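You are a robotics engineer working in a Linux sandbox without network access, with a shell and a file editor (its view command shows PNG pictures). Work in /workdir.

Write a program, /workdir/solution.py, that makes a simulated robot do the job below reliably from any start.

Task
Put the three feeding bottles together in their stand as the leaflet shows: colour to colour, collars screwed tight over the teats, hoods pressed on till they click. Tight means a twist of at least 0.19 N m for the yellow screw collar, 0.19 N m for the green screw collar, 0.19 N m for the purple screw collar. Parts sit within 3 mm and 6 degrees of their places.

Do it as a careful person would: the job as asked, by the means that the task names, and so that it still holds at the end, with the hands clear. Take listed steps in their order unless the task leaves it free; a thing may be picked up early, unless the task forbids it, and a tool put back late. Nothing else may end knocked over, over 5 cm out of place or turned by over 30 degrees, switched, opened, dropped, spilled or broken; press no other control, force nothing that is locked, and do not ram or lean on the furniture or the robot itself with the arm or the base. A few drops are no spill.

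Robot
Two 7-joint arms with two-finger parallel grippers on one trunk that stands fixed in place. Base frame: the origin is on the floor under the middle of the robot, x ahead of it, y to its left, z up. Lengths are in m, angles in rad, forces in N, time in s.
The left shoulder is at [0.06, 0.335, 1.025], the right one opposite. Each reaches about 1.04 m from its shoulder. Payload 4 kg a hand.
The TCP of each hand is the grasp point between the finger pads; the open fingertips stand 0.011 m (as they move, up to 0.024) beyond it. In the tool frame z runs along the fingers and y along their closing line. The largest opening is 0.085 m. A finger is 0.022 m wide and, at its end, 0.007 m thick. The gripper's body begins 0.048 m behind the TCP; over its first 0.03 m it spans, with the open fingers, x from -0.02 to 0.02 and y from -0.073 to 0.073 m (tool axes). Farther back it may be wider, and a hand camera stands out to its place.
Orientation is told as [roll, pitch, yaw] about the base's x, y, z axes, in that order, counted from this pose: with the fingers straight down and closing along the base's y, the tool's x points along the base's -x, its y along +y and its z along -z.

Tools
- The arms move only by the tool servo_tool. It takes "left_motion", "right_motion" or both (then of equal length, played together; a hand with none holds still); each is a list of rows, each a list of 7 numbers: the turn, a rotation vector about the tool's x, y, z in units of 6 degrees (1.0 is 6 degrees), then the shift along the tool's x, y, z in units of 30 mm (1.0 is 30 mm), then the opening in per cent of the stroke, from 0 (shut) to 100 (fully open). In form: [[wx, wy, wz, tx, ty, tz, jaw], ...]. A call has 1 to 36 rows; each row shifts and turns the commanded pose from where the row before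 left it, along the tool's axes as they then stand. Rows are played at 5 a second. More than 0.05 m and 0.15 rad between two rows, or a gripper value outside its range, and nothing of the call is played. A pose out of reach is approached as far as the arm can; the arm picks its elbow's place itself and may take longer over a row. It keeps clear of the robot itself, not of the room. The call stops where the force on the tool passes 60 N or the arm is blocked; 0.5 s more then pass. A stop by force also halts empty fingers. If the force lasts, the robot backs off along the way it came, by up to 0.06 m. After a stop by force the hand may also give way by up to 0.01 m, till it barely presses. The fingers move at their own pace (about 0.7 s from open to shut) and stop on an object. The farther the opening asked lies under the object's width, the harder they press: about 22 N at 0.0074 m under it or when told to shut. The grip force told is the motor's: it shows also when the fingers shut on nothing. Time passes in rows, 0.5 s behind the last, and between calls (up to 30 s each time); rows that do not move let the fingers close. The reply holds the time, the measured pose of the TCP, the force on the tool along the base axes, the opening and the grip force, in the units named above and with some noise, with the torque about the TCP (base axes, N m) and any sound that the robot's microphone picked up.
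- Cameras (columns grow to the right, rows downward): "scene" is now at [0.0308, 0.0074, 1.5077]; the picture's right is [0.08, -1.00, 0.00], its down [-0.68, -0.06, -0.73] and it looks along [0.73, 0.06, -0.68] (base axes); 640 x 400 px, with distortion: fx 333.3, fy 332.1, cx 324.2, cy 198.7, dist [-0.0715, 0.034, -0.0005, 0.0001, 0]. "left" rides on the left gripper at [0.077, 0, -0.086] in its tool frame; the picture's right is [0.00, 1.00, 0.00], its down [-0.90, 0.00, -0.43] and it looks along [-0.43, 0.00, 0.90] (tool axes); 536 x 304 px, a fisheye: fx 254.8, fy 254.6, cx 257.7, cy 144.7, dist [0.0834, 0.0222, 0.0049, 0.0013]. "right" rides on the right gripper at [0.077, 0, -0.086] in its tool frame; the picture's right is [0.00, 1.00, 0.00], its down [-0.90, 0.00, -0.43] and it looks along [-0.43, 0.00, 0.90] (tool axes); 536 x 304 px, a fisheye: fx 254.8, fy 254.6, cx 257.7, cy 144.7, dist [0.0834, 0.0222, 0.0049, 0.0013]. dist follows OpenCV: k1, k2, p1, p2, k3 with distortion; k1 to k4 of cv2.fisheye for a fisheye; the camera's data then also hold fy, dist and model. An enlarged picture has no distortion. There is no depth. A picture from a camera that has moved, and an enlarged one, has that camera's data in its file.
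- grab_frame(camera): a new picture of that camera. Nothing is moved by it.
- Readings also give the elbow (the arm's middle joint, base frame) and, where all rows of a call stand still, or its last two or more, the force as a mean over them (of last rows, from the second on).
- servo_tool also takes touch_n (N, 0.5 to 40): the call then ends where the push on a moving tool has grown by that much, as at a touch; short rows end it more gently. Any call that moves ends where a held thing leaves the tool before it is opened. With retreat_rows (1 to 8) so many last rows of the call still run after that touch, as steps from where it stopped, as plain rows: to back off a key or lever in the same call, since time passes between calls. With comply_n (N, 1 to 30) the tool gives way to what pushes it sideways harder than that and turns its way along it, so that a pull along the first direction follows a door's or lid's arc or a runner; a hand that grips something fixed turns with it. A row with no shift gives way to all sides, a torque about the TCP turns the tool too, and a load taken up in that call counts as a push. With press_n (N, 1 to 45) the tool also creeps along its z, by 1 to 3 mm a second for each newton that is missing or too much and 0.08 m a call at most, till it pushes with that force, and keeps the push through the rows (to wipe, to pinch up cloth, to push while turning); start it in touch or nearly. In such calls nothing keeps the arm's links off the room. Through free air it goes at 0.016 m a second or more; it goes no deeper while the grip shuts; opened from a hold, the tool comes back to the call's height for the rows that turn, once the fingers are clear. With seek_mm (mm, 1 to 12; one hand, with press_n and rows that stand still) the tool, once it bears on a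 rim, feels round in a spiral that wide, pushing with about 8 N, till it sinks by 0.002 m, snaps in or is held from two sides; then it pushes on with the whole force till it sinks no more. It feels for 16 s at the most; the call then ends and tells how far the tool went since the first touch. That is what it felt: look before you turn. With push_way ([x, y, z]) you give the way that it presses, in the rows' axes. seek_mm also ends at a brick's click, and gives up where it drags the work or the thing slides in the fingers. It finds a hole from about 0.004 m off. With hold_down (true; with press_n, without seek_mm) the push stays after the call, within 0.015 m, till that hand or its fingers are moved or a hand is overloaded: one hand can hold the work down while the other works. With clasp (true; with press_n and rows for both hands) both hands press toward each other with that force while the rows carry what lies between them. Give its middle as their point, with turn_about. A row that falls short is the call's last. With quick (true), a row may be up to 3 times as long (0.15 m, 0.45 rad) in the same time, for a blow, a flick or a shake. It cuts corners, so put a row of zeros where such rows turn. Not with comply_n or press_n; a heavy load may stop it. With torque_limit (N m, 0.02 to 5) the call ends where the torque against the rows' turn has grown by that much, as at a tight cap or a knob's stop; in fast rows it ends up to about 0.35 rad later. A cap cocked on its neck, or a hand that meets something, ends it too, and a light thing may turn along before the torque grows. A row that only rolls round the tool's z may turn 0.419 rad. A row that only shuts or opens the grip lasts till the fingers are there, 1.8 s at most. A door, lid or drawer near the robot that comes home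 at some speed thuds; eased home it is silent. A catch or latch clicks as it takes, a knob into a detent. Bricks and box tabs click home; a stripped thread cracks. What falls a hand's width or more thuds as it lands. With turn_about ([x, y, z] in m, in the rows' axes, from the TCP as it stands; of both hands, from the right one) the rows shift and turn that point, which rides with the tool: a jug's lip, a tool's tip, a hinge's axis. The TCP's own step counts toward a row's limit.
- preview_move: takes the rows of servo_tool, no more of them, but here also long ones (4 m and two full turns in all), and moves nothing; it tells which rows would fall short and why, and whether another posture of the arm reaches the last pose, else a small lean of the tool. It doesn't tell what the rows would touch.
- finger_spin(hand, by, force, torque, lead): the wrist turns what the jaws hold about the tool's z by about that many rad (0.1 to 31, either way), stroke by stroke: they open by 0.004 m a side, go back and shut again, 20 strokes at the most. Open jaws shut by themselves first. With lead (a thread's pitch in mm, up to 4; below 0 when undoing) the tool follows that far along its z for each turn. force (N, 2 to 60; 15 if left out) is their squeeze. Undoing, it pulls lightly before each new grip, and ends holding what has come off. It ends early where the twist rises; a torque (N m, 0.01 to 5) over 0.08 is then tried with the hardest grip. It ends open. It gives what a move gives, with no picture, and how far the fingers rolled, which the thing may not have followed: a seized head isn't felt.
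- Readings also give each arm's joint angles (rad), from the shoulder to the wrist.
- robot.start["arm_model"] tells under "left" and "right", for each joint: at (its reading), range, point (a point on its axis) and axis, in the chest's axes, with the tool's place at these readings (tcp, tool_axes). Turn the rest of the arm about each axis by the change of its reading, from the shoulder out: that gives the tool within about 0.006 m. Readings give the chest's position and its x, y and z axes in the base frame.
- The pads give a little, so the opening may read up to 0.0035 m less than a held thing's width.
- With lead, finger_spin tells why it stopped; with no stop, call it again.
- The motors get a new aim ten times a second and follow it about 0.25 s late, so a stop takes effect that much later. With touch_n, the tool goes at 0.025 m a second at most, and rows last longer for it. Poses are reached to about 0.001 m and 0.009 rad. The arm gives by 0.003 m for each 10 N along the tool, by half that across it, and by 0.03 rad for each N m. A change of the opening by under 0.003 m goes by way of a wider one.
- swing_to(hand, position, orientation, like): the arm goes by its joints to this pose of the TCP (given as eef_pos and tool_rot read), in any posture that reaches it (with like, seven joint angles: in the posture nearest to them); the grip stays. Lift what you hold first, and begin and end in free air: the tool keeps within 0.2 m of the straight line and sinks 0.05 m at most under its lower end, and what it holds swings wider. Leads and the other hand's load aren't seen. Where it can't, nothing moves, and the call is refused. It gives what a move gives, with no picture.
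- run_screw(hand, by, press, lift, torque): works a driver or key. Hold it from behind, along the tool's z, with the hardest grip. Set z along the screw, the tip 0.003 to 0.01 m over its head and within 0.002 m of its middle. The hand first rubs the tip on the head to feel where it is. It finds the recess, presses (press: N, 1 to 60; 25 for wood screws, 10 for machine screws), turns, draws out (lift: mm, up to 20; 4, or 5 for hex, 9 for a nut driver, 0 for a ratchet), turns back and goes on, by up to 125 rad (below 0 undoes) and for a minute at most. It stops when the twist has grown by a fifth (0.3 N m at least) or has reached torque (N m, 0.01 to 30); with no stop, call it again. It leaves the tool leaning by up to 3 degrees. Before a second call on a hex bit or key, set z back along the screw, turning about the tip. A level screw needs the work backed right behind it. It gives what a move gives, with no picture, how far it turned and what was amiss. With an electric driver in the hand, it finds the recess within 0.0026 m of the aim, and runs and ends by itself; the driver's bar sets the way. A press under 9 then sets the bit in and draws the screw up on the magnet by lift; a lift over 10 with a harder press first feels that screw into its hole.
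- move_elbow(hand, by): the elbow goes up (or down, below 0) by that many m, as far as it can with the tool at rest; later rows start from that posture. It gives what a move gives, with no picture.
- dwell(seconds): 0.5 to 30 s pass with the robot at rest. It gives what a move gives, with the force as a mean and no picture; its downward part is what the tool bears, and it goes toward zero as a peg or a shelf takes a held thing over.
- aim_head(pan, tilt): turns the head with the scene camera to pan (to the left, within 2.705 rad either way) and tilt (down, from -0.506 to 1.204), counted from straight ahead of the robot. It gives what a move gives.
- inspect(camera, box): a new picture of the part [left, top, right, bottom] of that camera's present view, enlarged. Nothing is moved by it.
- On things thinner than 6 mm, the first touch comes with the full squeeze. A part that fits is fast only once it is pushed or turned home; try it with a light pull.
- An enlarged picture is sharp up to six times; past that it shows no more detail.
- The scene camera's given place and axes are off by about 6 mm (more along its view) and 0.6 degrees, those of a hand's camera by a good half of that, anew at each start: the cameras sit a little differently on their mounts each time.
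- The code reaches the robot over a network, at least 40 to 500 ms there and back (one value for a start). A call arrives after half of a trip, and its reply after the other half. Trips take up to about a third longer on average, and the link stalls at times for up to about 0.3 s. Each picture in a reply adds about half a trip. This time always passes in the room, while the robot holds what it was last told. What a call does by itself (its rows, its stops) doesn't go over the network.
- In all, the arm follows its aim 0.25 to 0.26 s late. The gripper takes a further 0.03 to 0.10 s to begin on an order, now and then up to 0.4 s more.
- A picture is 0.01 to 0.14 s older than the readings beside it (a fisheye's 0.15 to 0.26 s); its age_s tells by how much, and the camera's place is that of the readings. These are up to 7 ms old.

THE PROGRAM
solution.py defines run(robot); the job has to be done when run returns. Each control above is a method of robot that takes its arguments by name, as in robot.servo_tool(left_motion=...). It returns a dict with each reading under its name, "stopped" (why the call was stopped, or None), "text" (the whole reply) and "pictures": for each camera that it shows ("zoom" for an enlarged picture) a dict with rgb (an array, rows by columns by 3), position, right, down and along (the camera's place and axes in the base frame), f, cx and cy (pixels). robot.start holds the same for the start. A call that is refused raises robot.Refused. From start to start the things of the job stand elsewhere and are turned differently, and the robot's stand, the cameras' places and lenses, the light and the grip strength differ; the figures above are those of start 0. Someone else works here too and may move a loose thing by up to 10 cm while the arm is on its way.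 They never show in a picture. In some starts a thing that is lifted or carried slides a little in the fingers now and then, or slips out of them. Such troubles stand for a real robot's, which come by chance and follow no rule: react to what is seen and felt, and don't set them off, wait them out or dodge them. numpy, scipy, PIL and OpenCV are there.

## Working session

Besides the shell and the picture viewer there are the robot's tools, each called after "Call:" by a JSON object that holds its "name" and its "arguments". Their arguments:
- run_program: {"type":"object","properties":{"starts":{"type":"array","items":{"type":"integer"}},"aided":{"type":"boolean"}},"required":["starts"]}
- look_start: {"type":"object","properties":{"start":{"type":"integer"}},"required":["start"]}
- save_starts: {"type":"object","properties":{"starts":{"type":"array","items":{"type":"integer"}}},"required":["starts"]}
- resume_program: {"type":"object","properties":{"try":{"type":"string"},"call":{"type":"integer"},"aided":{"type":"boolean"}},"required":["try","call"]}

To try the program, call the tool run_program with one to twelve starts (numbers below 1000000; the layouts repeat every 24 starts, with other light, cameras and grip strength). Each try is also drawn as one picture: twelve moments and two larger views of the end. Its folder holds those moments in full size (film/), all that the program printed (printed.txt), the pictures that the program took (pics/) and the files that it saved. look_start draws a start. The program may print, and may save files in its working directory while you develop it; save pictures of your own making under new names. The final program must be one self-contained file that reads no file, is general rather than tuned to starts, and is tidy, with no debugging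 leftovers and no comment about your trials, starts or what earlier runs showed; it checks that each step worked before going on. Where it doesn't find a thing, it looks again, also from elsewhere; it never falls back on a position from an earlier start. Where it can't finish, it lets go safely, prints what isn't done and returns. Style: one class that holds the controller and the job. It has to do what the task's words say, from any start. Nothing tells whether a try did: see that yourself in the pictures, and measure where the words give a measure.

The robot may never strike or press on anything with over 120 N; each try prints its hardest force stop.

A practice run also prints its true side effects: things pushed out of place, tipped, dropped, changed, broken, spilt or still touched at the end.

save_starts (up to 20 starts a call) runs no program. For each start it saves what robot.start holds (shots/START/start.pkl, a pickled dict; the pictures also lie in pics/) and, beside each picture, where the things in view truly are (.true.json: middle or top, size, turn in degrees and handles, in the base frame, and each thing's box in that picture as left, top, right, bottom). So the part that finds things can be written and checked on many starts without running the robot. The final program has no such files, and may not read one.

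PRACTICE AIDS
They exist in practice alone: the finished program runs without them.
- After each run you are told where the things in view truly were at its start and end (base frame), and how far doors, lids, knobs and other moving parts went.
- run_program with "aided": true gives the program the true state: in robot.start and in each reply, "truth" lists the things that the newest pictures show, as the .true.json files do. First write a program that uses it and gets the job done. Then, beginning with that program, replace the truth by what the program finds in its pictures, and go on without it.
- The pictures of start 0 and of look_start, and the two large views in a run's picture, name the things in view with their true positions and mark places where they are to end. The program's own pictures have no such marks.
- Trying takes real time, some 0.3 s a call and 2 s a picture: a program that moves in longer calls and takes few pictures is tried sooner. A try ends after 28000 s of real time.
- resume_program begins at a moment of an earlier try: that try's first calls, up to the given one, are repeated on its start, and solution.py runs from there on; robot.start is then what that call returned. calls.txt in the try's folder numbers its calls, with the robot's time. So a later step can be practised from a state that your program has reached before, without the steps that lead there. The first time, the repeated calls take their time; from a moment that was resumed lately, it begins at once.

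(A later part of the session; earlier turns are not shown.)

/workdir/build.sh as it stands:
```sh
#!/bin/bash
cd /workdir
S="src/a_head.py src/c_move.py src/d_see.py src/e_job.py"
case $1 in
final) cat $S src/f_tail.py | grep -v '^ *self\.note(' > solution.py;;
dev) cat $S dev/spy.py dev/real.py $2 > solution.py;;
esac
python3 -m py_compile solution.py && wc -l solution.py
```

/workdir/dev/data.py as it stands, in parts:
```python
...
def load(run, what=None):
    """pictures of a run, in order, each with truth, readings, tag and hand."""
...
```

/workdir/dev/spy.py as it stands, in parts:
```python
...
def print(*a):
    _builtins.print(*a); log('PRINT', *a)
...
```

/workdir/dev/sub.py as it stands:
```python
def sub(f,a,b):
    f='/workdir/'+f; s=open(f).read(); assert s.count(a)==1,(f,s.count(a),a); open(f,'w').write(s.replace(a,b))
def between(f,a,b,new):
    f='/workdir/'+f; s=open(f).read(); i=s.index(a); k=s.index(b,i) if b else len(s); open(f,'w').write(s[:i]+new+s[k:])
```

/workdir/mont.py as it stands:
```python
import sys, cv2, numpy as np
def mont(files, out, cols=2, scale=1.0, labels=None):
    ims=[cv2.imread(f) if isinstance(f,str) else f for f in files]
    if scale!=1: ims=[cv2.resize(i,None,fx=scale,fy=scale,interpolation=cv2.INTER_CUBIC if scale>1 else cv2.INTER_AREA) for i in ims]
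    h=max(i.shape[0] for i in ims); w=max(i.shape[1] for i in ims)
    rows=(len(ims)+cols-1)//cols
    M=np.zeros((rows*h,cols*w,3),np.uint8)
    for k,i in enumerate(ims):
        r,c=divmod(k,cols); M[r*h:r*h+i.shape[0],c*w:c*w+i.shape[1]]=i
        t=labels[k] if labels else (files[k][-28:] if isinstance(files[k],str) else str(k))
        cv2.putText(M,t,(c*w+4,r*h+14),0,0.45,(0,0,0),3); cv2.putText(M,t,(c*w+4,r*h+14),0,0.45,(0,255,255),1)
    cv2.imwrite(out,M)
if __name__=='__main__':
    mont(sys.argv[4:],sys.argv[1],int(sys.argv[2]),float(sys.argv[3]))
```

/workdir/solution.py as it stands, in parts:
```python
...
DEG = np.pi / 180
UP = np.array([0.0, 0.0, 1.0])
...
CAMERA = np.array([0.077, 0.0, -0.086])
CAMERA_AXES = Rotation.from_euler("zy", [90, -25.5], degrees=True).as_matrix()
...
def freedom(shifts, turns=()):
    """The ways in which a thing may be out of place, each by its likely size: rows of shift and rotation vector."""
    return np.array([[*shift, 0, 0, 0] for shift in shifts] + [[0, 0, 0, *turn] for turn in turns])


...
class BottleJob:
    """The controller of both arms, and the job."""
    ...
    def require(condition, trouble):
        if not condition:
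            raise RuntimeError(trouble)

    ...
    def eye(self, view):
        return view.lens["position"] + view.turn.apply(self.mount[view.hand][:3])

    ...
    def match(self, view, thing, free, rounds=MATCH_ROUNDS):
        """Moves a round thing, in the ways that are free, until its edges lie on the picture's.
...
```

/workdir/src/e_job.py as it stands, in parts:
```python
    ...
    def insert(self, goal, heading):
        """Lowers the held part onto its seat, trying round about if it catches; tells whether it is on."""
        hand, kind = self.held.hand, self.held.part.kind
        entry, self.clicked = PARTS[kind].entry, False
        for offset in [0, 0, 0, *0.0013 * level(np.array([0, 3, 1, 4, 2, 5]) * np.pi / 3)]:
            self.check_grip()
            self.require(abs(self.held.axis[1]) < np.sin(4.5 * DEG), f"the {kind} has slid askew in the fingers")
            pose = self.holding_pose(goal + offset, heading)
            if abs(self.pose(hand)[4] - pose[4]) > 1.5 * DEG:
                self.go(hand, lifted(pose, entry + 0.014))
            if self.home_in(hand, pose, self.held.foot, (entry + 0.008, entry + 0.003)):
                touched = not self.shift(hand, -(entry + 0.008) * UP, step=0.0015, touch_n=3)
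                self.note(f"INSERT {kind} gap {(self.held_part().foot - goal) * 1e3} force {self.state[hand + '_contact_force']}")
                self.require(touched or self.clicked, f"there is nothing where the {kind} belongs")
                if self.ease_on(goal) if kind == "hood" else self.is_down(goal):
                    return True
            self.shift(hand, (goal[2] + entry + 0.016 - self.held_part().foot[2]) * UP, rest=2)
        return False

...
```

View /workdir/view/b.png

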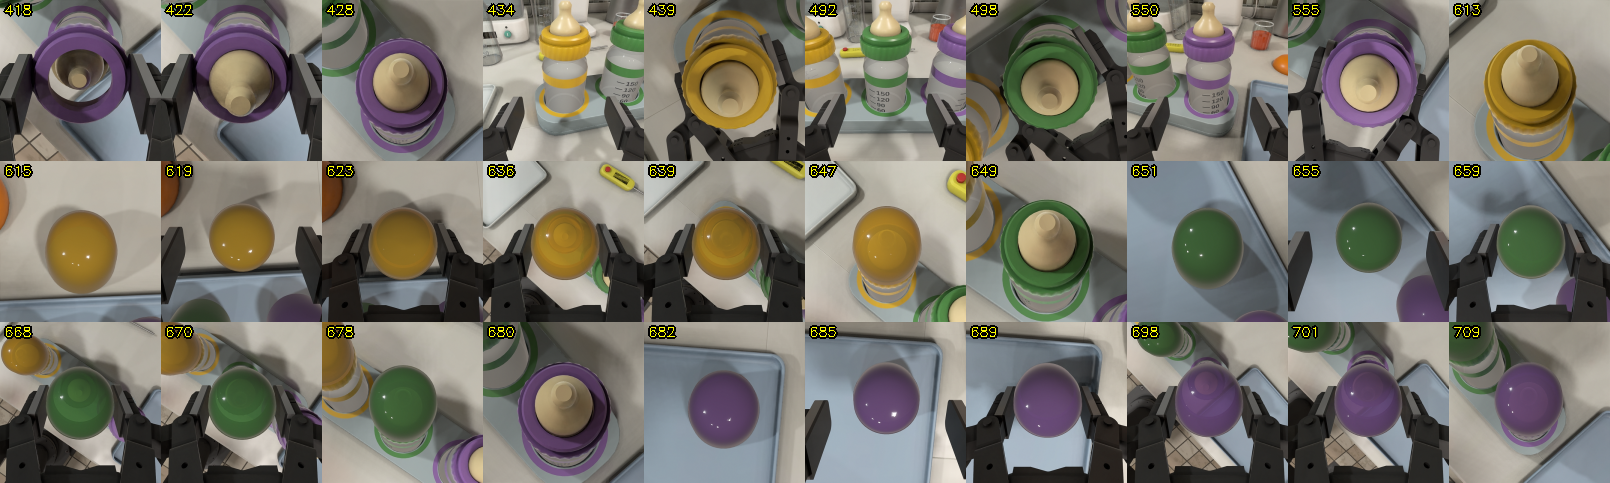

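Call:
{"name": "run_program", "arguments": {"starts": [146,170,96,97,99,100]}}

```text
start 146: the program ran to its end; ended at 1456 s after 778 calls; force stops 0; side effects: none; picture: runs/043_start146/film.png
truly, at the start (base frame, m): bottle stand middle [0.56, 0.09, 0.915], turned -90.0 degrees; yellow feeding bottle middle [0.489, 0.577, 0.954], turned -85.0 degrees; wide teat middle [0.497, 0.37, 0.926], turned -5.0 degrees; green feeding bottle middle [0.475, 0.101, 0.954], turned 93.0 degrees; wide teat middle [0.644, 0.229, 0.922], turned -106.0 degrees; purple feeding bottle middle [0.602, 0.468, 0.958], turned -70.0 degrees; wide teat middle [0.498, 0.303, 0.926], turned 171.0 degrees; yellow screw collar middle [0.54, -0.298, 0.914], turned -70.0 degrees; yellow bottle hood middle [0.625, -0.11, 0.927], turned 105.0 degrees; green screw collar middle [0.483, -0.111, 0.915], turned 0.0 degrees; green bottle hood middle [0.618, -0.205, 0.927], turned -90.0 degrees; purple screw collar middle [0.53, -0.204, 0.914], turned -90.0 degrees; purple bottle hood middle [0.618, -0.291, 0.927], turned -90.0 degrees; collar tray middle [0.574, -0.205, 0.906], turned -90.0 degrees; squeezed orange peel middle [0.735, -0.15, 0.913], turned -90.0 degrees; orange half middle [0.68, -0.438, 0.922], turned -90.0 degrees
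truly, at the end (base frame, m): bottle stand middle [0.559, 0.091, 0.915], turned -90.0 degrees; yellow feeding bottle middle [0.559, 0.179, 0.962], turned -121.0 degrees; green feeding bottle middle [0.56, 0.091, 0.962], turned 75.0 degrees; wide teat middle [0.559, 0.004, 1.034], turned 152.0 degrees; purple feeding bottle middle [0.559, 0.004, 0.962], turned -116.0 degrees; yellow screw collar middle [0.559, 0.179, 1.014], turned -142.0 degrees; yellow bottle hood middle [0.559, 0.179, 1.04], turned 111.0 degrees; green screw collar middle [0.56, 0.091, 1.014], turned -167.0 degrees; green bottle hood middle [0.56, 0.091, 1.04], turned -12.0 degrees; purple screw collar middle [0.559, 0.004, 1.014], turned 110.0 degrees; purple bottle hood middle [0.559, 0.004, 1.04], turned -19.0 degrees; bottle leaflet middle [0.655, 0.786, 1.033], turned -94.0 degrees
truly, parts that move: formula water dispenser amount dial turns from 0 (shut) to 110 (open) degrees: 0 at the start, 0 to 0 on the way, 0 at the end; formula water dispenser start button slides from 0 (shut) to 3 (open) mm: -0 at the start, -0 to -0 on the way, -0 at the end; probe thermometer power button slides from 0 (shut) to 2 (open) mm: -0 at the start, -0 to -0 on the way, -0 at the end; steam steriliser lid turns from 0 (shut) to 88 (open) degrees: -0 at the start, -0 to -0 on the way, -0 at the end; steam steriliser start button slides from 0 (shut) to 3 (open) mm: -0 at the start, -0 to -0 on the way, -0 at the end
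Trouble: the green collar is caught on what it stands on.
Trouble: the green collar slipped out of the fingers.
Trouble: the collar has slid askew in the fingers.
The yellow collar is tight at 0.29 N m.
The green collar is tight at 0.29 N m.
The purple collar is tight at 0.31 N m.
All three bottles are together: collars tight, hoods clicked on.

start 170: the program ran to its end; ended at 1495 s after 784 calls; force stops 0; side effects: none; picture: runs/043_start170/film.png
truly, at the start (base frame, m): bottle stand middle [0.56, 0.09, 0.915], turned -90.0 degrees; yellow feeding bottle middle [0.489, 0.577, 0.954], turned -85.0 degrees; wide teat middle [0.497, 0.37, 0.926], turned -5.0 degrees; green feeding bottle middle [0.475, 0.101, 0.954], turned 93.0 degrees; wide teat middle [0.644, 0.229, 0.922], turned -106.0 degrees; purple feeding bottle middle [0.602, 0.468, 0.958], turned -70.0 degrees; wide teat middle [0.498, 0.303, 0.926], turned 171.0 degrees; yellow screw collar middle [0.54, -0.298, 0.914], turned -70.0 degrees; yellow bottle hood middle [0.625, -0.11, 0.927], turned 105.0 degrees; green screw collar middle [0.483, -0.111, 0.915], turned 0.0 degrees; green bottle hood middle [0.618, -0.205, 0.927], turned -90.0 degrees; purple screw collar middle [0.53, -0.204, 0.914], turned -90.0 degrees; purple bottle hood middle [0.618, -0.291, 0.927], turned -90.0 degrees; collar tray middle [0.574, -0.205, 0.906], turned -90.0 degrees; squeezed orange peel middle [0.735, -0.15, 0.913], turned -90.0 degrees; bottle tray middle [0.558, 0.382, 0.906], turned -90.0 degrees
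truly, at the end (base frame, m): bottle stand middle [0.56, 0.09, 0.915], turned -90.0 degrees; yellow feeding bottle middle [0.559, 0.177, 0.962], turned -121.0 degrees; wide teat middle [0.56, 0.089, 1.034], turned -36.0 degrees; green feeding bottle middle [0.561, 0.089, 0.962], turned 78.0 degrees; wide teat middle [0.56, 0.001, 1.034], turned 151.0 degrees; purple feeding bottle middle [0.56, 0.001, 0.962], turned -116.0 degrees; wide teat middle [0.559, 0.177, 1.034], turned -163.0 degrees; yellow screw collar middle [0.559, 0.177, 1.014], turned -142.0 degrees; yellow bottle hood middle [0.559, 0.177, 1.04], turned 112.0 degrees; green screw collar middle [0.561, 0.089, 1.014], turned -160.0 degrees; green bottle hood middle [0.561, 0.089, 1.04], turned -11.0 degrees; purple screw collar middle [0.56, 0.001, 1.014], turned 115.0 degrees; purple bottle hood middle [0.56, 0.001, 1.04], turned -19.0 degrees; bottle leaflet middle [0.655, 0.786, 1.033], turned -94.0 degrees
truly, parts that move: formula water dispenser amount dial turns from 0 (shut) to 110 (open) degrees: 0 at the start, 0 to 0 on the way, 0 at the end; formula water dispenser start button slides from 0 (shut) to 3 (open) mm: -0 at the start, -0 to -0 on the way, -0 at the end; probe thermometer power button slides from 0 (shut) to 2 (open) mm: -0 at the start, -0 to -0 on the way, -0 at the end; steam steriliser lid turns from 0 (shut) to 88 (open) degrees: -0 at the start, -0 to -0 on the way, -0 at the end; steam steriliser start button slides from 0 (shut) to 3 (open) mm: -0 at the start, -0 to -0 on the way, -0 at the end
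Trouble: the teat slipped out of the fingers.
Trouble: the green collar is caught on what it stands on.
Trouble: the green collar slipped out of the fingers.
The yellow collar is tight at 0.28 N m.
The green collar is tight at 0.29 N m.
The purple collar is tight at 0.30 N m.
All three bottles are together: collars tight, hoods clicked on.

start 96: the program ran to its end; ended at 1249 s after 648 calls; force stops 0; side effects: none; picture: runs/043_start96/film.png
truly, at the start (base frame, m): bottle stand middle [0.61, 0.04, 0.915], turned -90.0 degrees; yellow feeding bottle middle [0.734, 0.355, 0.954], turned 73.0 degrees; wide teat middle [0.544, 0.412, 0.926], turned 15.0 degrees; green feeding bottle middle [0.64, 0.251, 0.958], turned -92.0 degrees; wide teat middle [0.543, 0.327, 0.926], turned 164.0 degrees; purple feeding bottle middle [0.624, 0.418, 0.958], turned -93.0 degrees; wide teat middle [0.522, 0.136, 0.922], turned -69.0 degrees; yellow screw collar middle [0.575, -0.336, 0.914], turned -89.0 degrees; yellow bottle hood middle [0.705, 0.151, 0.923], turned 87.0 degrees; green screw collar middle [0.715, 0.017, 0.91], turned -174.0 degrees; green bottle hood middle [0.663, -0.148, 0.927], turned -167.0 degrees; purple screw collar middle [0.581, -0.211, 0.914], turned 169.0 degrees; purple bottle hood middle [0.663, -0.335, 0.927], turned -89.0 degrees; collar tray middle [0.618, -0.249, 0.906], turned -89.0 degrees; bottle tray middle [0.599, 0.338, 0.906], turned -92.0 degrees
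truly, at the end (base frame, m): bottle stand middle [0.61, 0.04, 0.915], turned -90.0 degrees; yellow feeding bottle middle [0.61, 0.129, 0.962], turned 40.0 degrees; wide teat middle [0.61, 0.128, 1.034], turned -52.0 degrees; green feeding bottle middle [0.61, 0.04, 0.962], turned -132.0 degrees; wide teat middle [0.61, 0.04, 1.034], turned 105.0 degrees; purple feeding bottle middle [0.611, -0.048, 0.962], turned 173.0 degrees; wide teat middle [0.611, -0.049, 1.034], turned -70.0 degrees; yellow screw collar middle [0.61, 0.129, 1.014], turned -175.0 degrees; yellow bottle hood middle [0.61, 0.129, 1.04], turned 53.0 degrees; green screw collar middle [0.61, 0.04, 1.014], turned 17.0 degrees; green bottle hood middle [0.61, 0.04, 1.04], turned -150.0 degrees; purple screw collar middle [0.611, -0.048, 1.014], turned 20.0 degrees; purple bottle hood middle [0.611, -0.048, 1.04], turned -22.0 degrees; bottle leaflet middle [0.673, 0.714, 1.033], turned -98.0 degrees
truly, parts that move: formula water dispenser amount dial turns from 0 (shut) to 110 (open) degrees: 0 at the start, 0 to 0 on the way, 0 at the end; formula water dispenser start button slides from 0 (shut) to 3 (open) mm: -0 at the start, -0 to -0 on the way, -0 at the end; probe thermometer power button slides from 0 (shut) to 2 (open) mm: -0 at the start, -0 to -0 on the way, -0 at the end; steam steriliser start button slides from 0 (shut) to 3 (open) mm: -0 at the start, -0 to -0 on the way, -0 at the end
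Trouble: the teat is no longer where it was.
The yellow collar is tight at 0.29 N m.
The green collar is tight at 0.31 N m.
The purple collar is tight at 0.28 N m.
All three bottles are together: collars tight, hoods clicked on.

start 97: the program ran to its end; ended at 1254 s after 704 calls; force stops 0; side effects: none; picture: runs/043_start97/film.png
truly, at the start (base frame, m): bottle stand middle [0.647, -0.034, 0.915], turned -145.0 degrees; yellow feeding bottle middle [0.702, 0.282, 0.958], turned -110.0 degrees; wide teat middle [0.612, 0.368, 0.926], turned -90.0 degrees; green feeding bottle middle [0.702, 0.196, 0.958], turned -90.0 degrees; wide teat middle [0.772, 0.208, 0.922], turned -169.0 degrees; purple feeding bottle middle [0.702, 0.368, 0.958], turned -70.0 degrees; wide teat middle [0.583, 0.489, 0.922], turned 63.0 degrees; yellow screw collar middle [0.63, -0.389, 0.914], turned -85.0 degrees; yellow bottle hood middle [0.704, -0.211, 0.927], turned -85.0 degrees; green screw collar middle [0.616, -0.218, 0.914], turned -85.0 degrees; green bottle hood middle [0.711, -0.297, 0.927], turned -85.0 degrees; purple screw collar middle [0.627, -0.293, 0.914], turned 23.0 degrees; purple bottle hood middle [0.718, -0.382, 0.927], turned -85.0 degrees; bottle tray middle [0.658, 0.282, 0.906], turned -90.0 degrees
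truly, at the end (base frame, m): bottle stand middle [0.646, -0.034, 0.915], turned -146.0 degrees; yellow feeding bottle middle [0.718, 0.015, 0.962], turned -112.0 degrees; wide teat middle [0.574, -0.084, 1.034], turned -153.0 degrees; green feeding bottle middle [0.645, -0.035, 0.962], turned -41.0 degrees; wide teat middle [0.645, -0.034, 1.034], turned 128.0 degrees; purple feeding bottle middle [0.573, -0.084, 0.962], turned -163.0 degrees; wide teat middle [0.719, 0.015, 1.034], turned 0.0 degrees; yellow screw collar middle [0.718, 0.015, 1.014], turned 168.0 degrees; yellow bottle hood middle [0.718, 0.015, 1.04], turned -58.0 degrees; green screw collar middle [0.645, -0.035, 1.014], turned 125.0 degrees; green bottle hood middle [0.645, -0.035, 1.04], turned -92.0 degrees; purple screw collar middle [0.573, -0.084, 1.014], turned -76.0 degrees; purple bottle hood middle [0.573, -0.084, 1.04], turned -6.0 degrees
truly, parts that move: formula water dispenser amount dial turns from 0 (shut) to 110 (open) degrees: 0 at the start, 0 to 0 on the way, 0 at the end; probe thermometer power button slides from 0 (shut) to 2 (open) mm: -0 at the start, -0 to -0 on the way, -0 at the end; steam steriliser start button slides from 0 (shut) to 3 (open) mm: -0 at the start, -0 to -0 on the way, -0 at the end
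The yellow collar is tight at 0.32 N m.
The green collar is tight at 0.28 N m.
The purple collar is tight at 0.28 N m.
All three bottles are together: collars tight, hoods clicked on.

start 99: the program ran to its end; ended at 2443 s after 1706 calls; force stops 0; side effects: none; picture: runs/043_start99/film.png
truly, at the start (base frame, m): bottle stand middle [0.56, 0.14, 0.915], turned -90.0 degrees; yellow feeding bottle middle [0.618, 0.531, 0.958], turned -85.0 degrees; wide teat middle [0.481, 0.658, 0.922], turned -143.0 degrees; green feeding bottle middle [0.658, 0.238, 0.954], turned -64.0 degrees; wide teat middle [0.475, 0.152, 0.922], turned 131.0 degrees; purple feeding bottle middle [0.597, 0.343, 0.958], turned 15.0 degrees; wide teat middle [0.503, 0.434, 0.926], turned 49.0 degrees; yellow screw collar middle [0.493, -0.21, 0.914], turned 48.0 degrees; yellow bottle hood middle [0.564, -0.04, 0.927], turned 174.0 degrees; green screw collar middle [0.444, 0.046, 0.91], turned -171.0 degrees; green bottle hood middle [0.587, -0.141, 0.927], turned -90.0 degrees; purple screw collar middle [0.485, -0.079, 0.914], turned -97.0 degrees; purple bottle hood middle [0.587, -0.227, 0.927], turned -90.0 degrees; bottle tray middle [0.558, 0.432, 0.906], turned -90.0 degrees; collar tray middle [0.543, -0.14, 0.906], turned -90.0 degrees; clear feeding bottle middle [0.745, 0.36, 0.975], turned -90.0 degrees
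truly, at the end (base frame, m): bottle stand middle [0.559, 0.14, 0.915], turned -90.0 degrees; yellow feeding bottle middle [0.504, 0.435, 0.958], turned -100.0 degrees; wide teat middle [0.504, 0.435, 1.03], turned -166.0 degrees; green feeding bottle middle [0.56, 0.14, 0.962], turned -96.0 degrees; wide teat middle [0.561, 0.053, 1.034], turned 141.0 degrees; purple feeding bottle middle [0.56, 0.053, 0.962], turned -15.0 degrees; wide teat middle [0.56, 0.14, 1.034], turned 16.0 degrees; yellow screw collar middle [0.504, 0.435, 1.014], turned 136.0 degrees; yellow bottle hood middle [0.564, -0.04, 0.927], turned 174.0 degrees; green screw collar middle [0.444, 0.046, 0.91], turned -171.0 degrees; green bottle hood middle [0.587, -0.141, 0.927], turned -90.0 degrees; purple screw collar middle [0.485, -0.079, 0.914], turned -97.0 degrees; purple bottle hood middle [0.587, -0.227, 0.927], turned -90.0 degrees; bottle leaflet middle [0.644, 0.835, 1.033], turned -84.0 degrees; bottle tray middle [0.558, 0.432, 0.906], turned -90.0 degrees
truly, parts that move: formula water dispenser amount dial turns from 0 (shut) to 110 (open) degrees: 0 at the start, 0 to 0 on the way, 0 at the end; formula water dispenser start button slides from 0 (shut) to 3 (open) mm: -0 at the start, -0 to -0 on the way, -0 at the end; probe thermometer power button slides from 0 (shut) to 2 (open) mm: -0 at the start, -0 to -0 on the way, -0 at the end; steam steriliser start button slides from 0 (shut) to 3 (open) mm: -0 at the start, -0 to -0 on the way, -0 at the end
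Trouble: there is nothing where the collar belongs.
Trouble: the yellow collar does not go onto its place.
Trouble: the yellow collar does not go onto its place.
Trouble: the yellow collar does not go onto its place.
Trouble: the yellow collar does not go onto its place.
Trouble: the yellow collar does not go onto its place.
Trouble: the yellow collar does not go onto its place.
Trouble: the yellow collar does not go onto its place.
Trouble: the yellow collar does not go onto its place.
Trouble: the yellow collar does not go onto its place.
Trouble: the yellow collar does not go onto its place.
Trouble: the yellow collar does not go onto its place.
Trouble: the yellow collar does not go onto its place.
Trouble: the yellow collar does not go onto its place.
Trouble: the yellow collar does not go onto its place.
Trouble: the yellow collar does not go onto its place.
Trouble: the yellow collar does not go onto its place.
Trouble: the yellow collar does not go onto its place.
Trouble: the yellow collar does not go onto its place.
Trouble: the yellow collar does not go onto its place.
Trouble: the yellow collar does not go onto its place.
Trouble: the yellow collar does not go onto its place.
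Not done: yellow collar, green collar, purple collar, yellow tightening, green tightening, purple tightening, yellow hood, green hood, purple hood.

start 100: the program ran to its end; ended at 1218 s after 649 calls; force stops 0; side effects: none; picture: runs/043_start100/film.png
truly, at the start (base frame, m): bottle stand middle [0.66, 0.04, 0.915], turned -90.0 degrees; yellow feeding bottle middle [0.763, 0.01, 0.954], turned -174.0 degrees; wide teat middle [0.69, 0.256, 0.926], turned 38.0 degrees; green feeding bottle middle [0.546, -0.012, 0.954], turned 28.0 degrees; wide teat middle [0.763, 0.135, 0.922], turned -101.0 degrees; purple feeding bottle middle [0.626, 0.359, 0.958], turned -103.0 degrees; wide teat middle [0.572, 0.114, 0.922], turned -75.0 degrees; yellow screw collar middle [0.61, -0.331, 0.914], turned -88.0 degrees; yellow bottle hood middle [0.776, -0.107, 0.923], turned 67.0 degrees; green screw collar middle [0.604, -0.159, 0.914], turned -88.0 degrees; green bottle hood middle [0.695, -0.242, 0.927], turned -88.0 degrees; purple screw collar middle [0.607, -0.245, 0.914], turned -88.0 degrees; purple bottle hood middle [0.698, -0.328, 0.927], turned -88.0 degrees; bottle tray middle [0.648, 0.351, 0.906], turned -87.0 degrees; probe thermometer middle [0.836, 0.046, 0.908], turned -84.0 degrees
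truly, at the end (base frame, m): bottle stand middle [0.66, 0.04, 0.915], turned -90.0 degrees; yellow feeding bottle middle [0.659, 0.127, 0.962], turned -168.0 degrees; green feeding bottle middle [0.66, 0.039, 0.962], turned 17.0 degrees; wide teat middle [0.659, 0.127, 1.034], turned -84.0 degrees; purple feeding bottle middle [0.66, -0.048, 0.962], turned -150.0 degrees; wide teat middle [0.659, 0.038, 1.034], turned -79.0 degrees; yellow screw collar middle [0.659, 0.127, 1.014], turned -169.0 degrees; yellow bottle hood middle [0.659, 0.127, 1.04], turned 117.0 degrees; green screw collar middle [0.66, 0.039, 1.014], turned 72.0 degrees; green bottle hood middle [0.66, 0.039, 1.04], turned -35.0 degrees; purple screw collar middle [0.66, -0.048, 1.014], turned 80.0 degrees; purple bottle hood middle [0.66, -0.048, 1.04], turned -6.0 degrees
truly, parts that move: formula water dispenser amount dial turns from 0 (shut) to 110 (open) degrees: 0 at the start, 0 to 0 on the way, 0 at the end; probe thermometer power button slides from 0 (shut) to 2 (open) mm: -0 at the start, -0 to -0 on the way, -0 at the end; formula water dispenser start button slides from 0 (shut) to 3 (open) mm: -0 at the start, -0 to -0 on the way, -0 at the end
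The yellow collar is tight at 0.31 N m.
The green collar is tight at 0.31 N m.
The purple collar is tight at 0.31 N m.
All three bottles are together: collars tight, hoods clicked on.
```

```bash
cd /workdir; head -3 runs/043_start99/calls.txt | cut -c1-300; wc -l runs/043_start99/calls.txt; ls runs/043_start99/pics/*.png | sed 's/.*\///' | sort -n | awk -F_ '$1>280 && $1<470' | tr '\n' ' '
```

```text
1 6.4 s servo_tool
2 13.7 s servo_tool
3 16.9 s servo_tool
1706 runs/043_start99/calls.txt
282_zoom.png 284_zoom.png 288_zoom.png 292_zoom.png 302_zoom.png 305_zoom.png 309_zoom.png 314_zoom.png 317_zoom.png 320_zoom.png 323_zoom.png 327_zoom.png 336_zoom.png 339_zoom.png 345_zoom.png 353_zoom.png 355_zoom.png 358_zoom.png 362_zoom.png 379_zoom.png 381_zoom.png 384_zoom.png 387_zoom.png 390_zoom.png 394_zoom.png 399_zoom.png 402_zoom.png 405_zoom.png 409_zoom.png 414_zoom.png 422_zoom.png 424_zoom.png 427_zoom.png 431_zoom.png 453_zoom.png 455_zoom.png 459_zoom.png 463_zoom.png 467_zoom.png 
```

View /workdir/runs/043_start99/film.png

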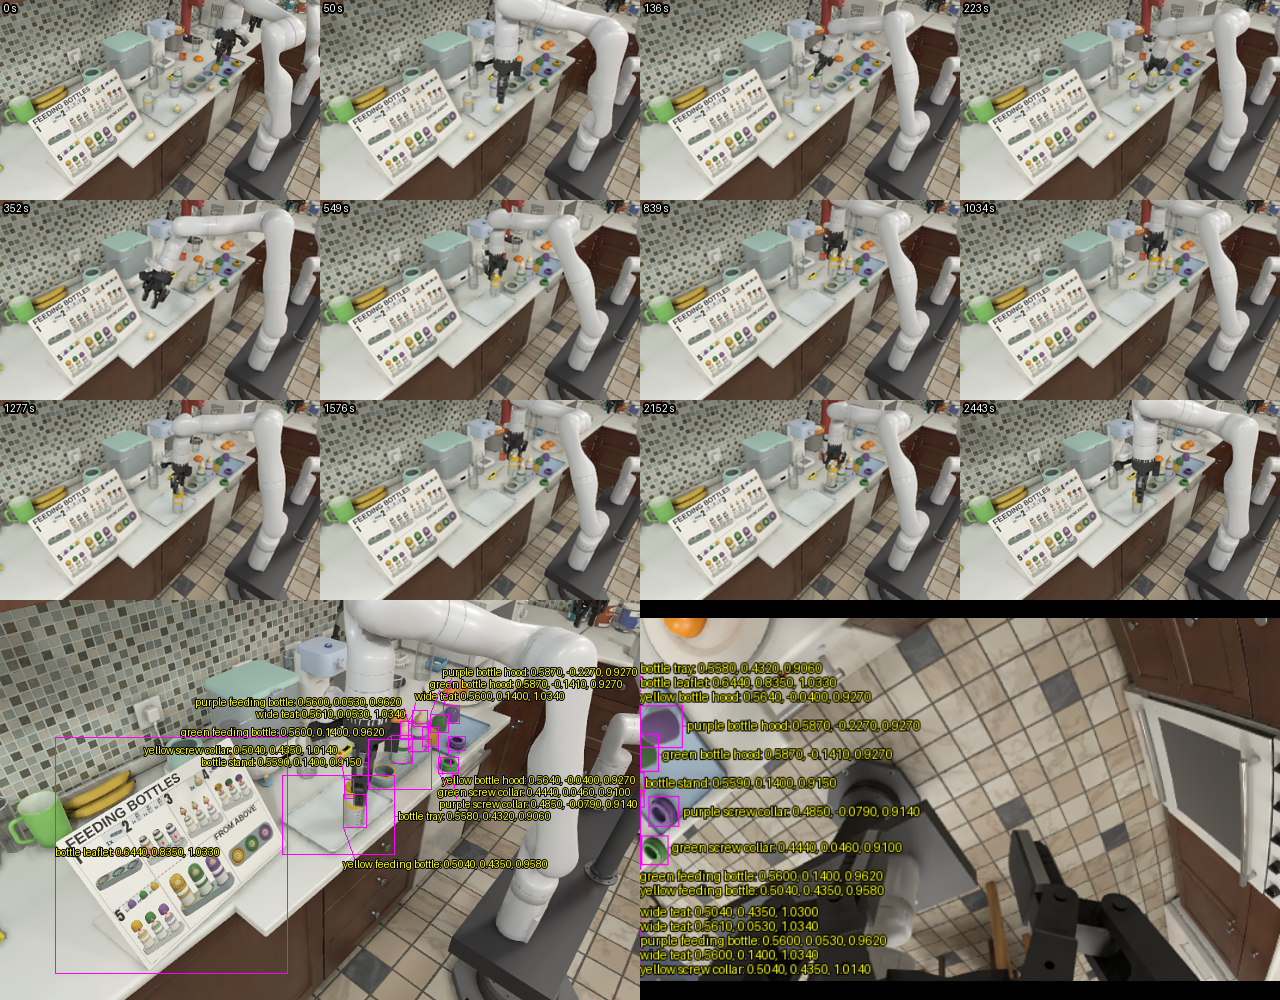

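```bash
cd /workdir; python3 - <<'EOF'
import glob,os
from mont import mont
fs=[f for f in sorted(glob.glob('runs/043_start99/pics/*.png'),key=lambda f:int(os.path.basename(f).split('_')[0])) if 350<int(os.path.basename(f).split('_')[0])<470]
mont(fs,'view/b.png',8,0.37,[os.path.basename(f)[:3] for f in fs])
EOF
sed -n 325,420p runs/043_start99/calls.txt | sed 's/servo_tool/sv/; s/ s / /' | tr '\n' ';'; echo; cat runs/043_start99/pics/384_zoom.json | head -c 900
```

```text
325 545.6 dwell;326 546.7 dwell;327 547.8 dwell;328 548.9 dwell;329 550.0 dwell;330 551.0 dwell;331 552.1 dwell;332 553.1 sv;333 555.1 sv;334 558.3 sv;335 558.4 inspect;336 562.5 sv;337 562.6 inspect;338 564.5 sv;339 565.7 sv;340 565.8 inspect;341 567.7 sv;342 568.9 sv;343 569.0 inspect;344 571.1 sv;345 572.2 sv;346 572.3 inspect;347 574.0 sv;348 575.1 sv;349 576.2 sv;350 576.3 inspect;351 578.0 sv;352 579.0 sv;353 580.2 sv;354 580.3 inspect;355 582.1 sv;356 583.3 sv;357 583.4 inspect;358 585.4 sv;359 586.5 sv;360 586.6 inspect;361 588.3 sv;362 589.3 sv;363 590.5 sv;364 590.5 inspect;365 592.3 sv;366 593.5 sv;367 594.9 sv;368 596.1 sv;369 596.1 inspect;370 602.4 sv;371 607.2 sv;372 608.2 sv;373 609.6 sv;374 610.8 sv;375 613.9 sv;376 614.0 inspect;377 616.8 sv;378 616.9 inspect;379 618.9 sv;380 622.4 sv;381 622.4 inspect;382 624.6 sv;383 625.9 sv;384 627.6 sv;385 627.6 inspect;386 629.1 sv;387 630.2 dwell;388 631.3 dwell;389 632.4 dwell;390 633.5 dwell;391 634.5 dwell;392 635.6 dwell;393 636.7 dwell;394 637.8 dwell;395 638.9 dwell;396 639.9 dwell;397 641.0 dwell;398 642.1 dwell;399 643.2 dwell;400 644.3 dwell;401 645.3 dwell;402 646.4 dwell;403 647.4 sv;404 649.4 sv;405 654.2 sv;406 654.3 inspect;407 658.2 sv;408 658.3 inspect;409 660.2 sv;410 661.2 sv;411 662.4 sv;412 662.4 inspect;413 664.1 sv;414 665.1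 sv;415 666.3 sv;416 666.4 inspect;417 668.1 sv;418 669.1 sv;419 670.3 sv;420 670.4 inspect;
{"position": [0.6301, 0.1823, 1.1453], "right": [-0.5391, -0.8422, -0.002], "down": [-0.7633, 0.4875, 0.4239], "along": [-0.3561, 0.2301, -0.9057], "f": 736.8, "cx": 268.5, "cy": 85.3, "age_s": 0.204}
```

View /workdir/view/b.png

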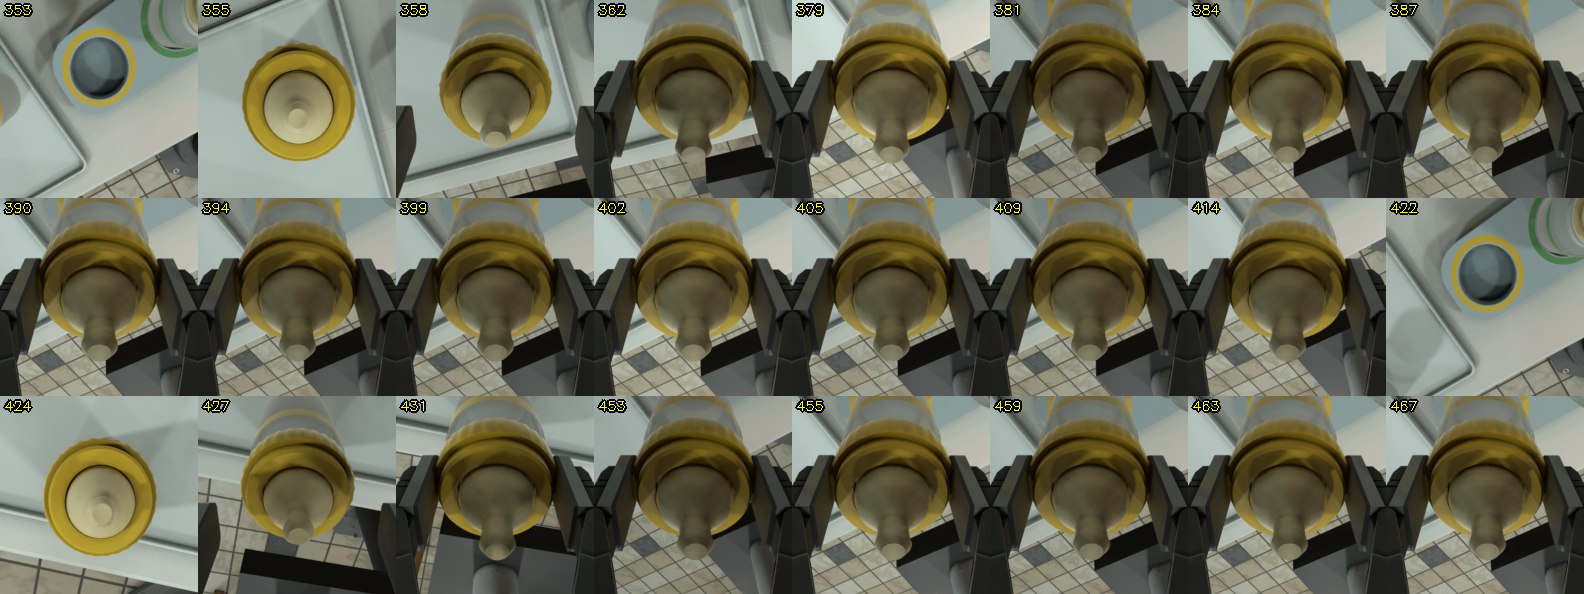

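```bash
cd /workdir; python3 - <<'EOF'
import glob,os,json
from mont import mont
fs=[f for f in sorted(glob.glob('runs/043_start99/pics/*.png'),key=lambda f:int(os.path.basename(f).split('_')[0])) if 300<int(os.path.basename(f).split('_')[0])<356]
mont(fs,'view/b.png',6,0.5,[os.path.basename(f)[:3] for f in fs])
for f in fs: print(os.path.basename(f), json.load(open(f[:-3]+'json'))['position'])
EOF
sed -n 262,325p runs/043_start99/calls.txt | sed 's/servo_tool/sv/; s/ s / /' | tr '\n' ';'; cat dev/spy.py | head -80; cat dev/real.py
```

```text
302_zoom.png [0.5936, 0.0762, 1.2262]
305_zoom.png [0.5931, 0.0779, 1.1759]
309_zoom.png [0.594, 0.0795, 1.1511]
314_zoom.png [0.5257, 0.0241, 1.2286]
317_zoom.png [0.5789, 0.2225, 1.2272]
320_zoom.png [0.4734, -0.147, 1.2296]
323_zoom.png [0.5187, -0.245, 1.0673]
327_zoom.png [0.5202, -0.2435, 1.0349]
336_zoom.png [0.6016, 0.2181, 1.2263]
339_zoom.png [0.6097, 0.2163, 1.1625]
345_zoom.png [0.608, 0.219, 1.2243]
353_zoom.png [0.5802, 0.2164, 1.2062]
355_zoom.png [0.6188, 0.3319, 1.206]
262 436.4 sv;263 436.5 inspect;264 440.0 sv;265 440.1 inspect;266 441.6 sv;267 442.6 sv;268 444.9 sv;269 445.0 inspect;270 446.4 sv;271 447.8 sv;272 448.8 sv;273 450.4 sv;274 450.5 inspect;275 456.0 sv;276 459.6 sv;277 459.6 inspect;278 463.4 sv;279 463.5 inspect;280 465.7 sv;281 473.1 sv;282 473.1 inspect;283 475.1 sv;284 476.3 sv;285 478.0 sv;286 478.1 inspect;287 479.6 sv;288 480.6 dwell;289 481.7 dwell;290 482.7 sv;291 486.6 sv;292 494.0 sv;293 495.6 sv;294 495.7 inspect;295 497.0 sv;296 500.4 sv;297 500.5 inspect;298 502.2 sv;299 503.3 sv;300 506.7 sv;301 508.1 sv;302 509.8 sv;303 509.9 inspect;304 514.3 sv;305 519.5 sv;306 520.5 sv;307 521.9 sv;308 523.3 sv;309 526.0 sv;310 526.0 inspect;311 528.0 sv;312 528.1 inspect;313 530.0 sv;314 533.5 sv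;315 533.5 inspect;316 535.8 sv;317 537.0 sv;318 538.7 sv;319 538.7 inspect;320 540.2 sv;321 541.3 dwell;322 542.4 dwell;323 543.5 dwell;324 544.6 dwell;325 545.6 dwell;
# ---------------------------------------------------------------- development only
import json as _json, time as _time, builtins as _builtins, traceback as _tb
np.set_printoptions(precision=4, suppress=True, linewidth=220)
_LOG = open('log.txt', 'w')
def log(*a): _builtins.print(*a, file=_LOG, flush=True)
def print(*a):
    _builtins.print(*a); log('PRINT', *a)
class Spy:
    """Logs every call; keeps the truth of each picture."""
    def __init__(s, robot):
        s.robot = robot; s.start = robot.start; s.Refused = robot.Refused; s.n = 0; s.truth = []; s.all = {}
        s.t0 = _time.time(); s.tf = open('truth.jsonl', 'w'); s.last = robot.start; s.keep(robot.start)
    def keep(s, r):
        tr = r.get('truth')
        if tr:
            if isinstance(tr, dict): tr = tr.get('things', tr)
            s.truth = tr
        if r.get('pictures'):
            s.tf.write(_json.dumps({'n': s.n, 'truth': tr or [], 'read': {k: v for k, v in s.last.items() if k.startswith(('left_', 'right_', 'clock'))}}, default=lambda o: np.asarray(o).tolist()) + '\n'); s.tf.flush()
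    def __getattr__(s, name):
        f = getattr(s.robot, name)
        def call(**k):
            s.n += 1
            try: r = f(**k)
            except s.robot.Refused as e:
                log(f'#{s.n} {name} REFUSED {e}'); s.n -= 1; raise
            if 'left_eef_pos' in r: s.last = r
            s.keep(r)
            hands = [h for h in ('left', 'right') if h + '_motion' in k or k.get('hand') == h]
            opt = {a: (np.round(b, 3).tolist() if not isinstance(b, (str, bool)) else b) for a, b in k.items() if 'motion' not in a and a != 'hand'}
            std = ('clock', 'left_', 'right_', 'chest', 'head')
            extra = [l[:150] for l in r['text'].split('\n') if not l.startswith(std) and 'joints allow' not in l and l != r.get('stopped') and l.strip()]
            if name in ('grab_frame', 'inspect'): log(f'#{s.n} {name} {opt}'); return r
            if name == 'preview_move': log(f'#{s.n} preview {hands} {extra}'); return r
            for h in hands or ['left', 'right']:
                R = Rotation.from_euler('xyz', r[h + '_tool_rot']).as_matrix() @ np.diag([-1., 1, -1])
                hd = np.degrees(np.arctan2(R[0, 1], -R[1, 1])); ln = np.degrees(np.arctan2(R[2, 0], -R[2, 2]))
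                log(f"#{s.n} [{r['clock']:.1f}|{_time.time()-s.t0:.0f}] {name[:5]} {h[0]} n={len(k.get(h+'_motion', []))}", r[h + '_eef_pos'], f"h{hd:.1f} l{ln:.1f} r{np.degrees(R[2,1]):.1f}", 'F', r[h + '_contact_force'], 'T', r[h + '_torque'], 'o', r[h + '_opening'], 'g', r[h + '_gripper_force'], 'q', np.round(r[h + '_joint angles'], 2).tolist(), opt or '', (r['stopped'] or '')[:90], extra or '')
            return r
        return call

HALF = {'bottle': .054, 'teat': .0221, 'collar': .0105, 'hood': .023}
def kind_of(n): return 'teat' if 'wide teat' in n else 'collar' if 'screw collar' in n else 'hood' if 'bottle hood' in n else 'bottle' if 'feeding bottle' in n and n.split()[0] in COLOURS else None
class Noted(BottleJob):
    def note(self, text, found=None):
        if found is not None and self.robot.truth:
            ts = [t for t in self.robot.truth if kind_of(t['name']) == found.kind and (found.kind == 'teat' or t['name'].split()[0] == found.colour)]
            t = min(ts, key=lambda t: np.linalg.norm(t['centre'] - middle(found)), default=None)
            text += ' | no truth' if t is None else f" | ERR {((found.foot + found.axis * HALF[found.kind] - t['centre']) * 1e3).round(1)} tilt {t.get('tilt')}"
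        if found is not None:
            self.robot.tf.write(_json.dumps({'n': -self.robot.n, 'tag': dict(what=text.split()[0], kind=found.kind, colour=found.colour, foot=found.foot, axis=found.axis, mount=self.mount, white=self.white, table=self.table, rings=self.rings)}, default=lambda o: np.asarray(o).tolist()) + '\n'); self.robot.tf.flush()
        log('NOTE', re.sub(r'(\d\.\d)\d{2,3}(?=[ \]])', r'\1', text) if text.split()[0] in ('LOCATE', 'GRIP', 'SEATED', 'INSERT', 'RING') else text)
import re
def run(robot):
    job = Noted(Spy(robot))
    try: MAIN(job)
    except Exception: print(_tb.format_exc()[-900:])
    print('clock', job.state['clock'], 'troubles', job.troubles)
def MAIN(job): job.run()
import pickle as _pickle
def _attempt(self, action, _old=BottleJob.attempt):
    ok = _old(self, action)
    if not ok: _pickle.dump({k: v for k, v in vars(self).items() if k not in ('robot', 'state')} | {'read': {k: v for k, v in self.state.items() if k != 'pictures'}}, open(f'state{self.robot.n}.pkl', 'wb'))
    return ok
Noted.attempt = _attempt
```

View /workdir/view/b.png

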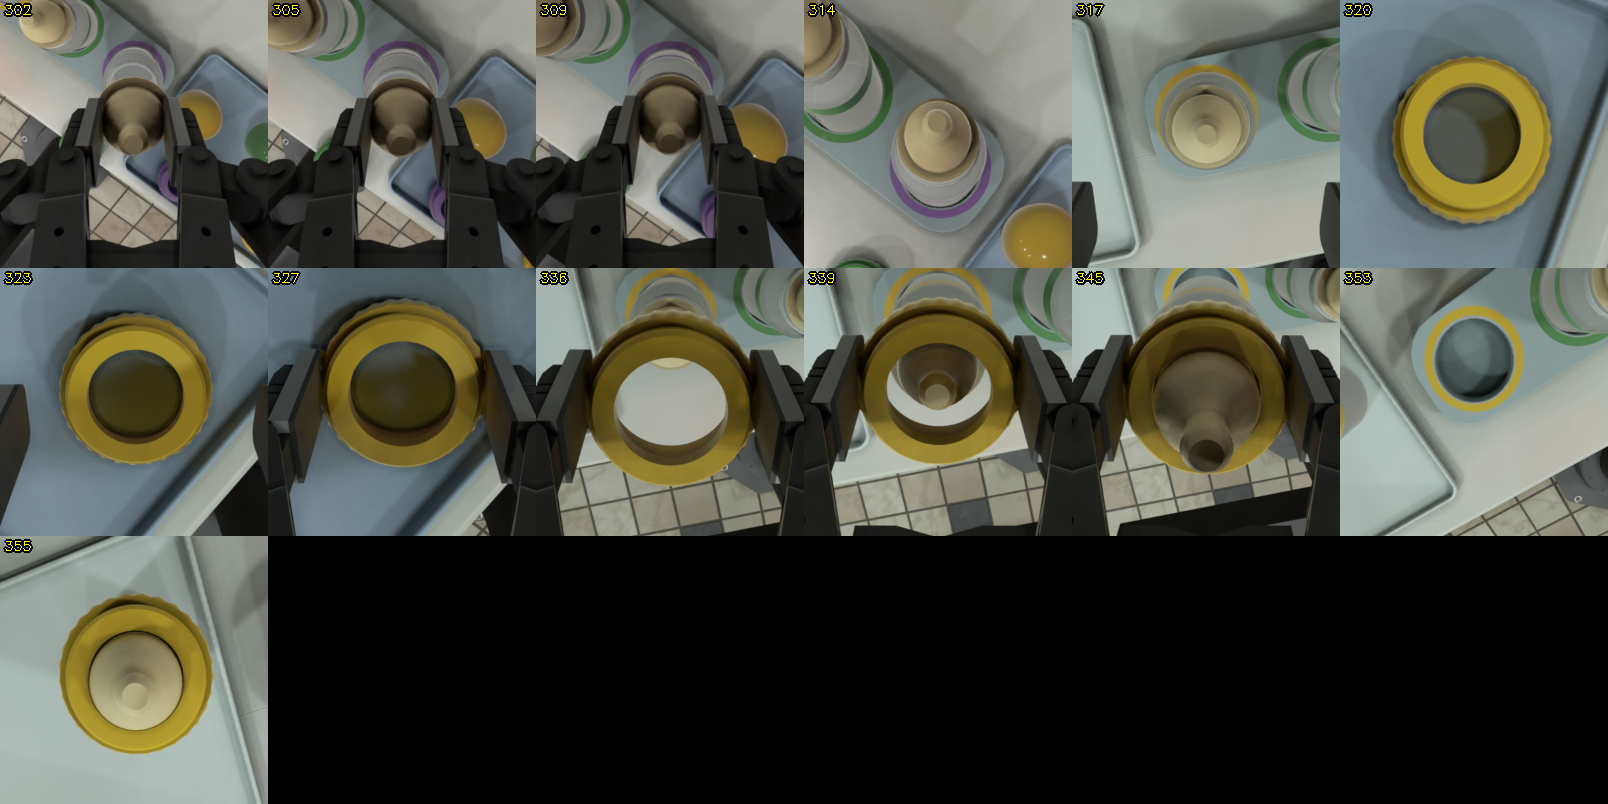

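```bash
cd /workdir; cat > dev/z99.py <<'EOF'
import os; os.environ['OMP_NUM_THREADS']='1'
import json,sys
from PIL import Image
exec(open('/workdir/solution.py').read())
np.set_printoptions(precision=1,suppress=True)
job=BottleJob(SimpleNamespace(start={}))
for n in (327,336,339,345):
    p=f'runs/043_start99/pics/{n}_zoom'; lens=json.load(open(p+'.json')); rgb=np.array(Image.open(p+'.png').convert('RGB')); lens['position']=np.array(lens['position'])
    A=np.array([lens['right'],lens['down'],lens['along']]).T; tool=A@CAMERA_AXES.T; tcp=lens['position']-tool@CAMERA
    view=SimpleNamespace(hand='left',lens=lens,whole=False,turn=Rotation.from_matrix(A),tcp=tcp,tool=tool,edges=None,opening=.055,rgb=np.float32(rgb/170))
    res=[]
    for dz in (.012,.018,.024):
        part=SimpleNamespace(kind='collar',foot=tcp+tool@[0,0,dz],axis=UP)
        f=job.match(view,part,freedom(np.eye(3)*.004,5*DEG*np.eye(3)[:2])); res.append(f)
    f=max(res,key=lambda f:f.score)
    print(n,'f',lens['f'],'cx cy',lens['cx'],lens['cy'],rgb.shape,'tcp',tcp*1e3,'lean %.1f'%np.degrees(np.arctan2(tool[2,0],-tool[2,2])),'foot in tool',(f.foot-tcp)@tool*1e3,'axis lean %.1f side %.1f'%(np.degrees(np.arctan2((f.axis@tool)[0],-(f.axis@tool)[2])),np.degrees((f.axis@tool)[1])),'foot',f.foot*1e3,'score %.2f'%f.score)
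EOF
python3 dev/z99.py; grep -h 'INSERT collar' runs/03[679]*/log.txt | sed 's/.*gap \[\([^]]*\)\].*force \[\([^]]*\)\].*/\1 \2/' | tr -d , | awk '{print $3, $6}' | sort -n | awk '{a[NR]=$0} END{print NR; for(i=1;i<=8;i++) print a[i]; print "..", a[int(NR/2)], ".."; for(i=NR-5;i<=NR;i++) print a[i]}'
```

```text
327 f 752.1 cx cy 270.2 83.9 (536, 536, 3) tcp [ 491.1 -207.   929.3] lean 18.0 foot in tool [-3.8 -0.1 28.3] axis lean 18.3 side -0.2 foot [ 494.3 -211.   901.3] score 0.51
336 f 752.1 cx cy 270.2 83.9 (536, 536, 3) tcp [ 556.5  228.2 1120.5] lean 18.2 foot in tool [-5.  -0.1 22.2] axis lean 16.7 side -0.1 foot [ 558.6  227.9 1097.9] score 0.50
339 f 713.3 cx cy 270.1 59.1 (536, 536, 3) tcp [ 561.6  226.8 1058.1] lean 16.6 foot in tool [-5.1 -0.2 22.3] axis lean 16.6 side 0.1 foot [ 563.2  226.7 1035.3] score 0.52
345 f 713.3 cx cy 270.1 59.1 (536, 536, 3) tcp [ 559.3  228.9 1120.1] lean 16.3 foot in tool [-4.2  0.1 17.7] axis lean 17.5 side -0.8 foot [ 560.2  228.5 1102. ] score 0.37
93
-0.3 0.4
-0.1 1.0
-0.0 0.5
-0.0 1.4
0.0 -0.3
0.0 0.2
0.0 0.6
0.0 1.2
.. 0.5 -0.2 ..
1.3 0.5
1.5 1.0
6.9 0.2
7.3 0.0
11.5 0.4
11.6 -0.2
```

```bash
cd /workdir; grep -c "nothing where" runs/*/printed.txt | grep -v ':0'; grep -h -A3 'INSERT collar' runs/03[679]*/log.txt | grep 'GRIP collar' | sed 's/.*still \[[^]]*\] \(\S*\) slid.*\] \(\S*\) |.*/\1 \2/' | sort -n | awk '{a[NR]=$0} END{print NR; print a[1]; print a[2]; print a[3]; print "median", a[int(NR/2)]}'
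python3 - <<'EOF'
exec(open('/workdir/dev/sub.py').read())
sub('src/e_job.py','''                self.require(touched or self.clicked, f"there is nothing where the {kind} belongs")
''','''                # A collar may slide up in the fingers unfelt, and would lift its bottle by the thread if taken back.
                self.require(touched or self.clicked or kind == "collar", f"there is nothing where the {kind} belongs")
''')
EOF
./build.sh final; awk 'length>120' solution.py | wc -l; diff solution.py old/solution_041.py; cp solution.py old/solution_044.py
```

```text
runs/043_start99/printed.txt:1
93
0.29 0.29
0.29 0.31
0.31 0.35
median 0.38 0.38
1791 solution.py
0
1409,1410c1409
<                 # A collar may slide up in the fingers unfelt, and would lift its bottle by the thread if taken back.
<                 self.require(touched or self.clicked or kind == "collar", f"there is nothing where the {kind} belongs")
---
>                 self.require(touched or self.clicked, f"there is nothing where the {kind} belongs")
```

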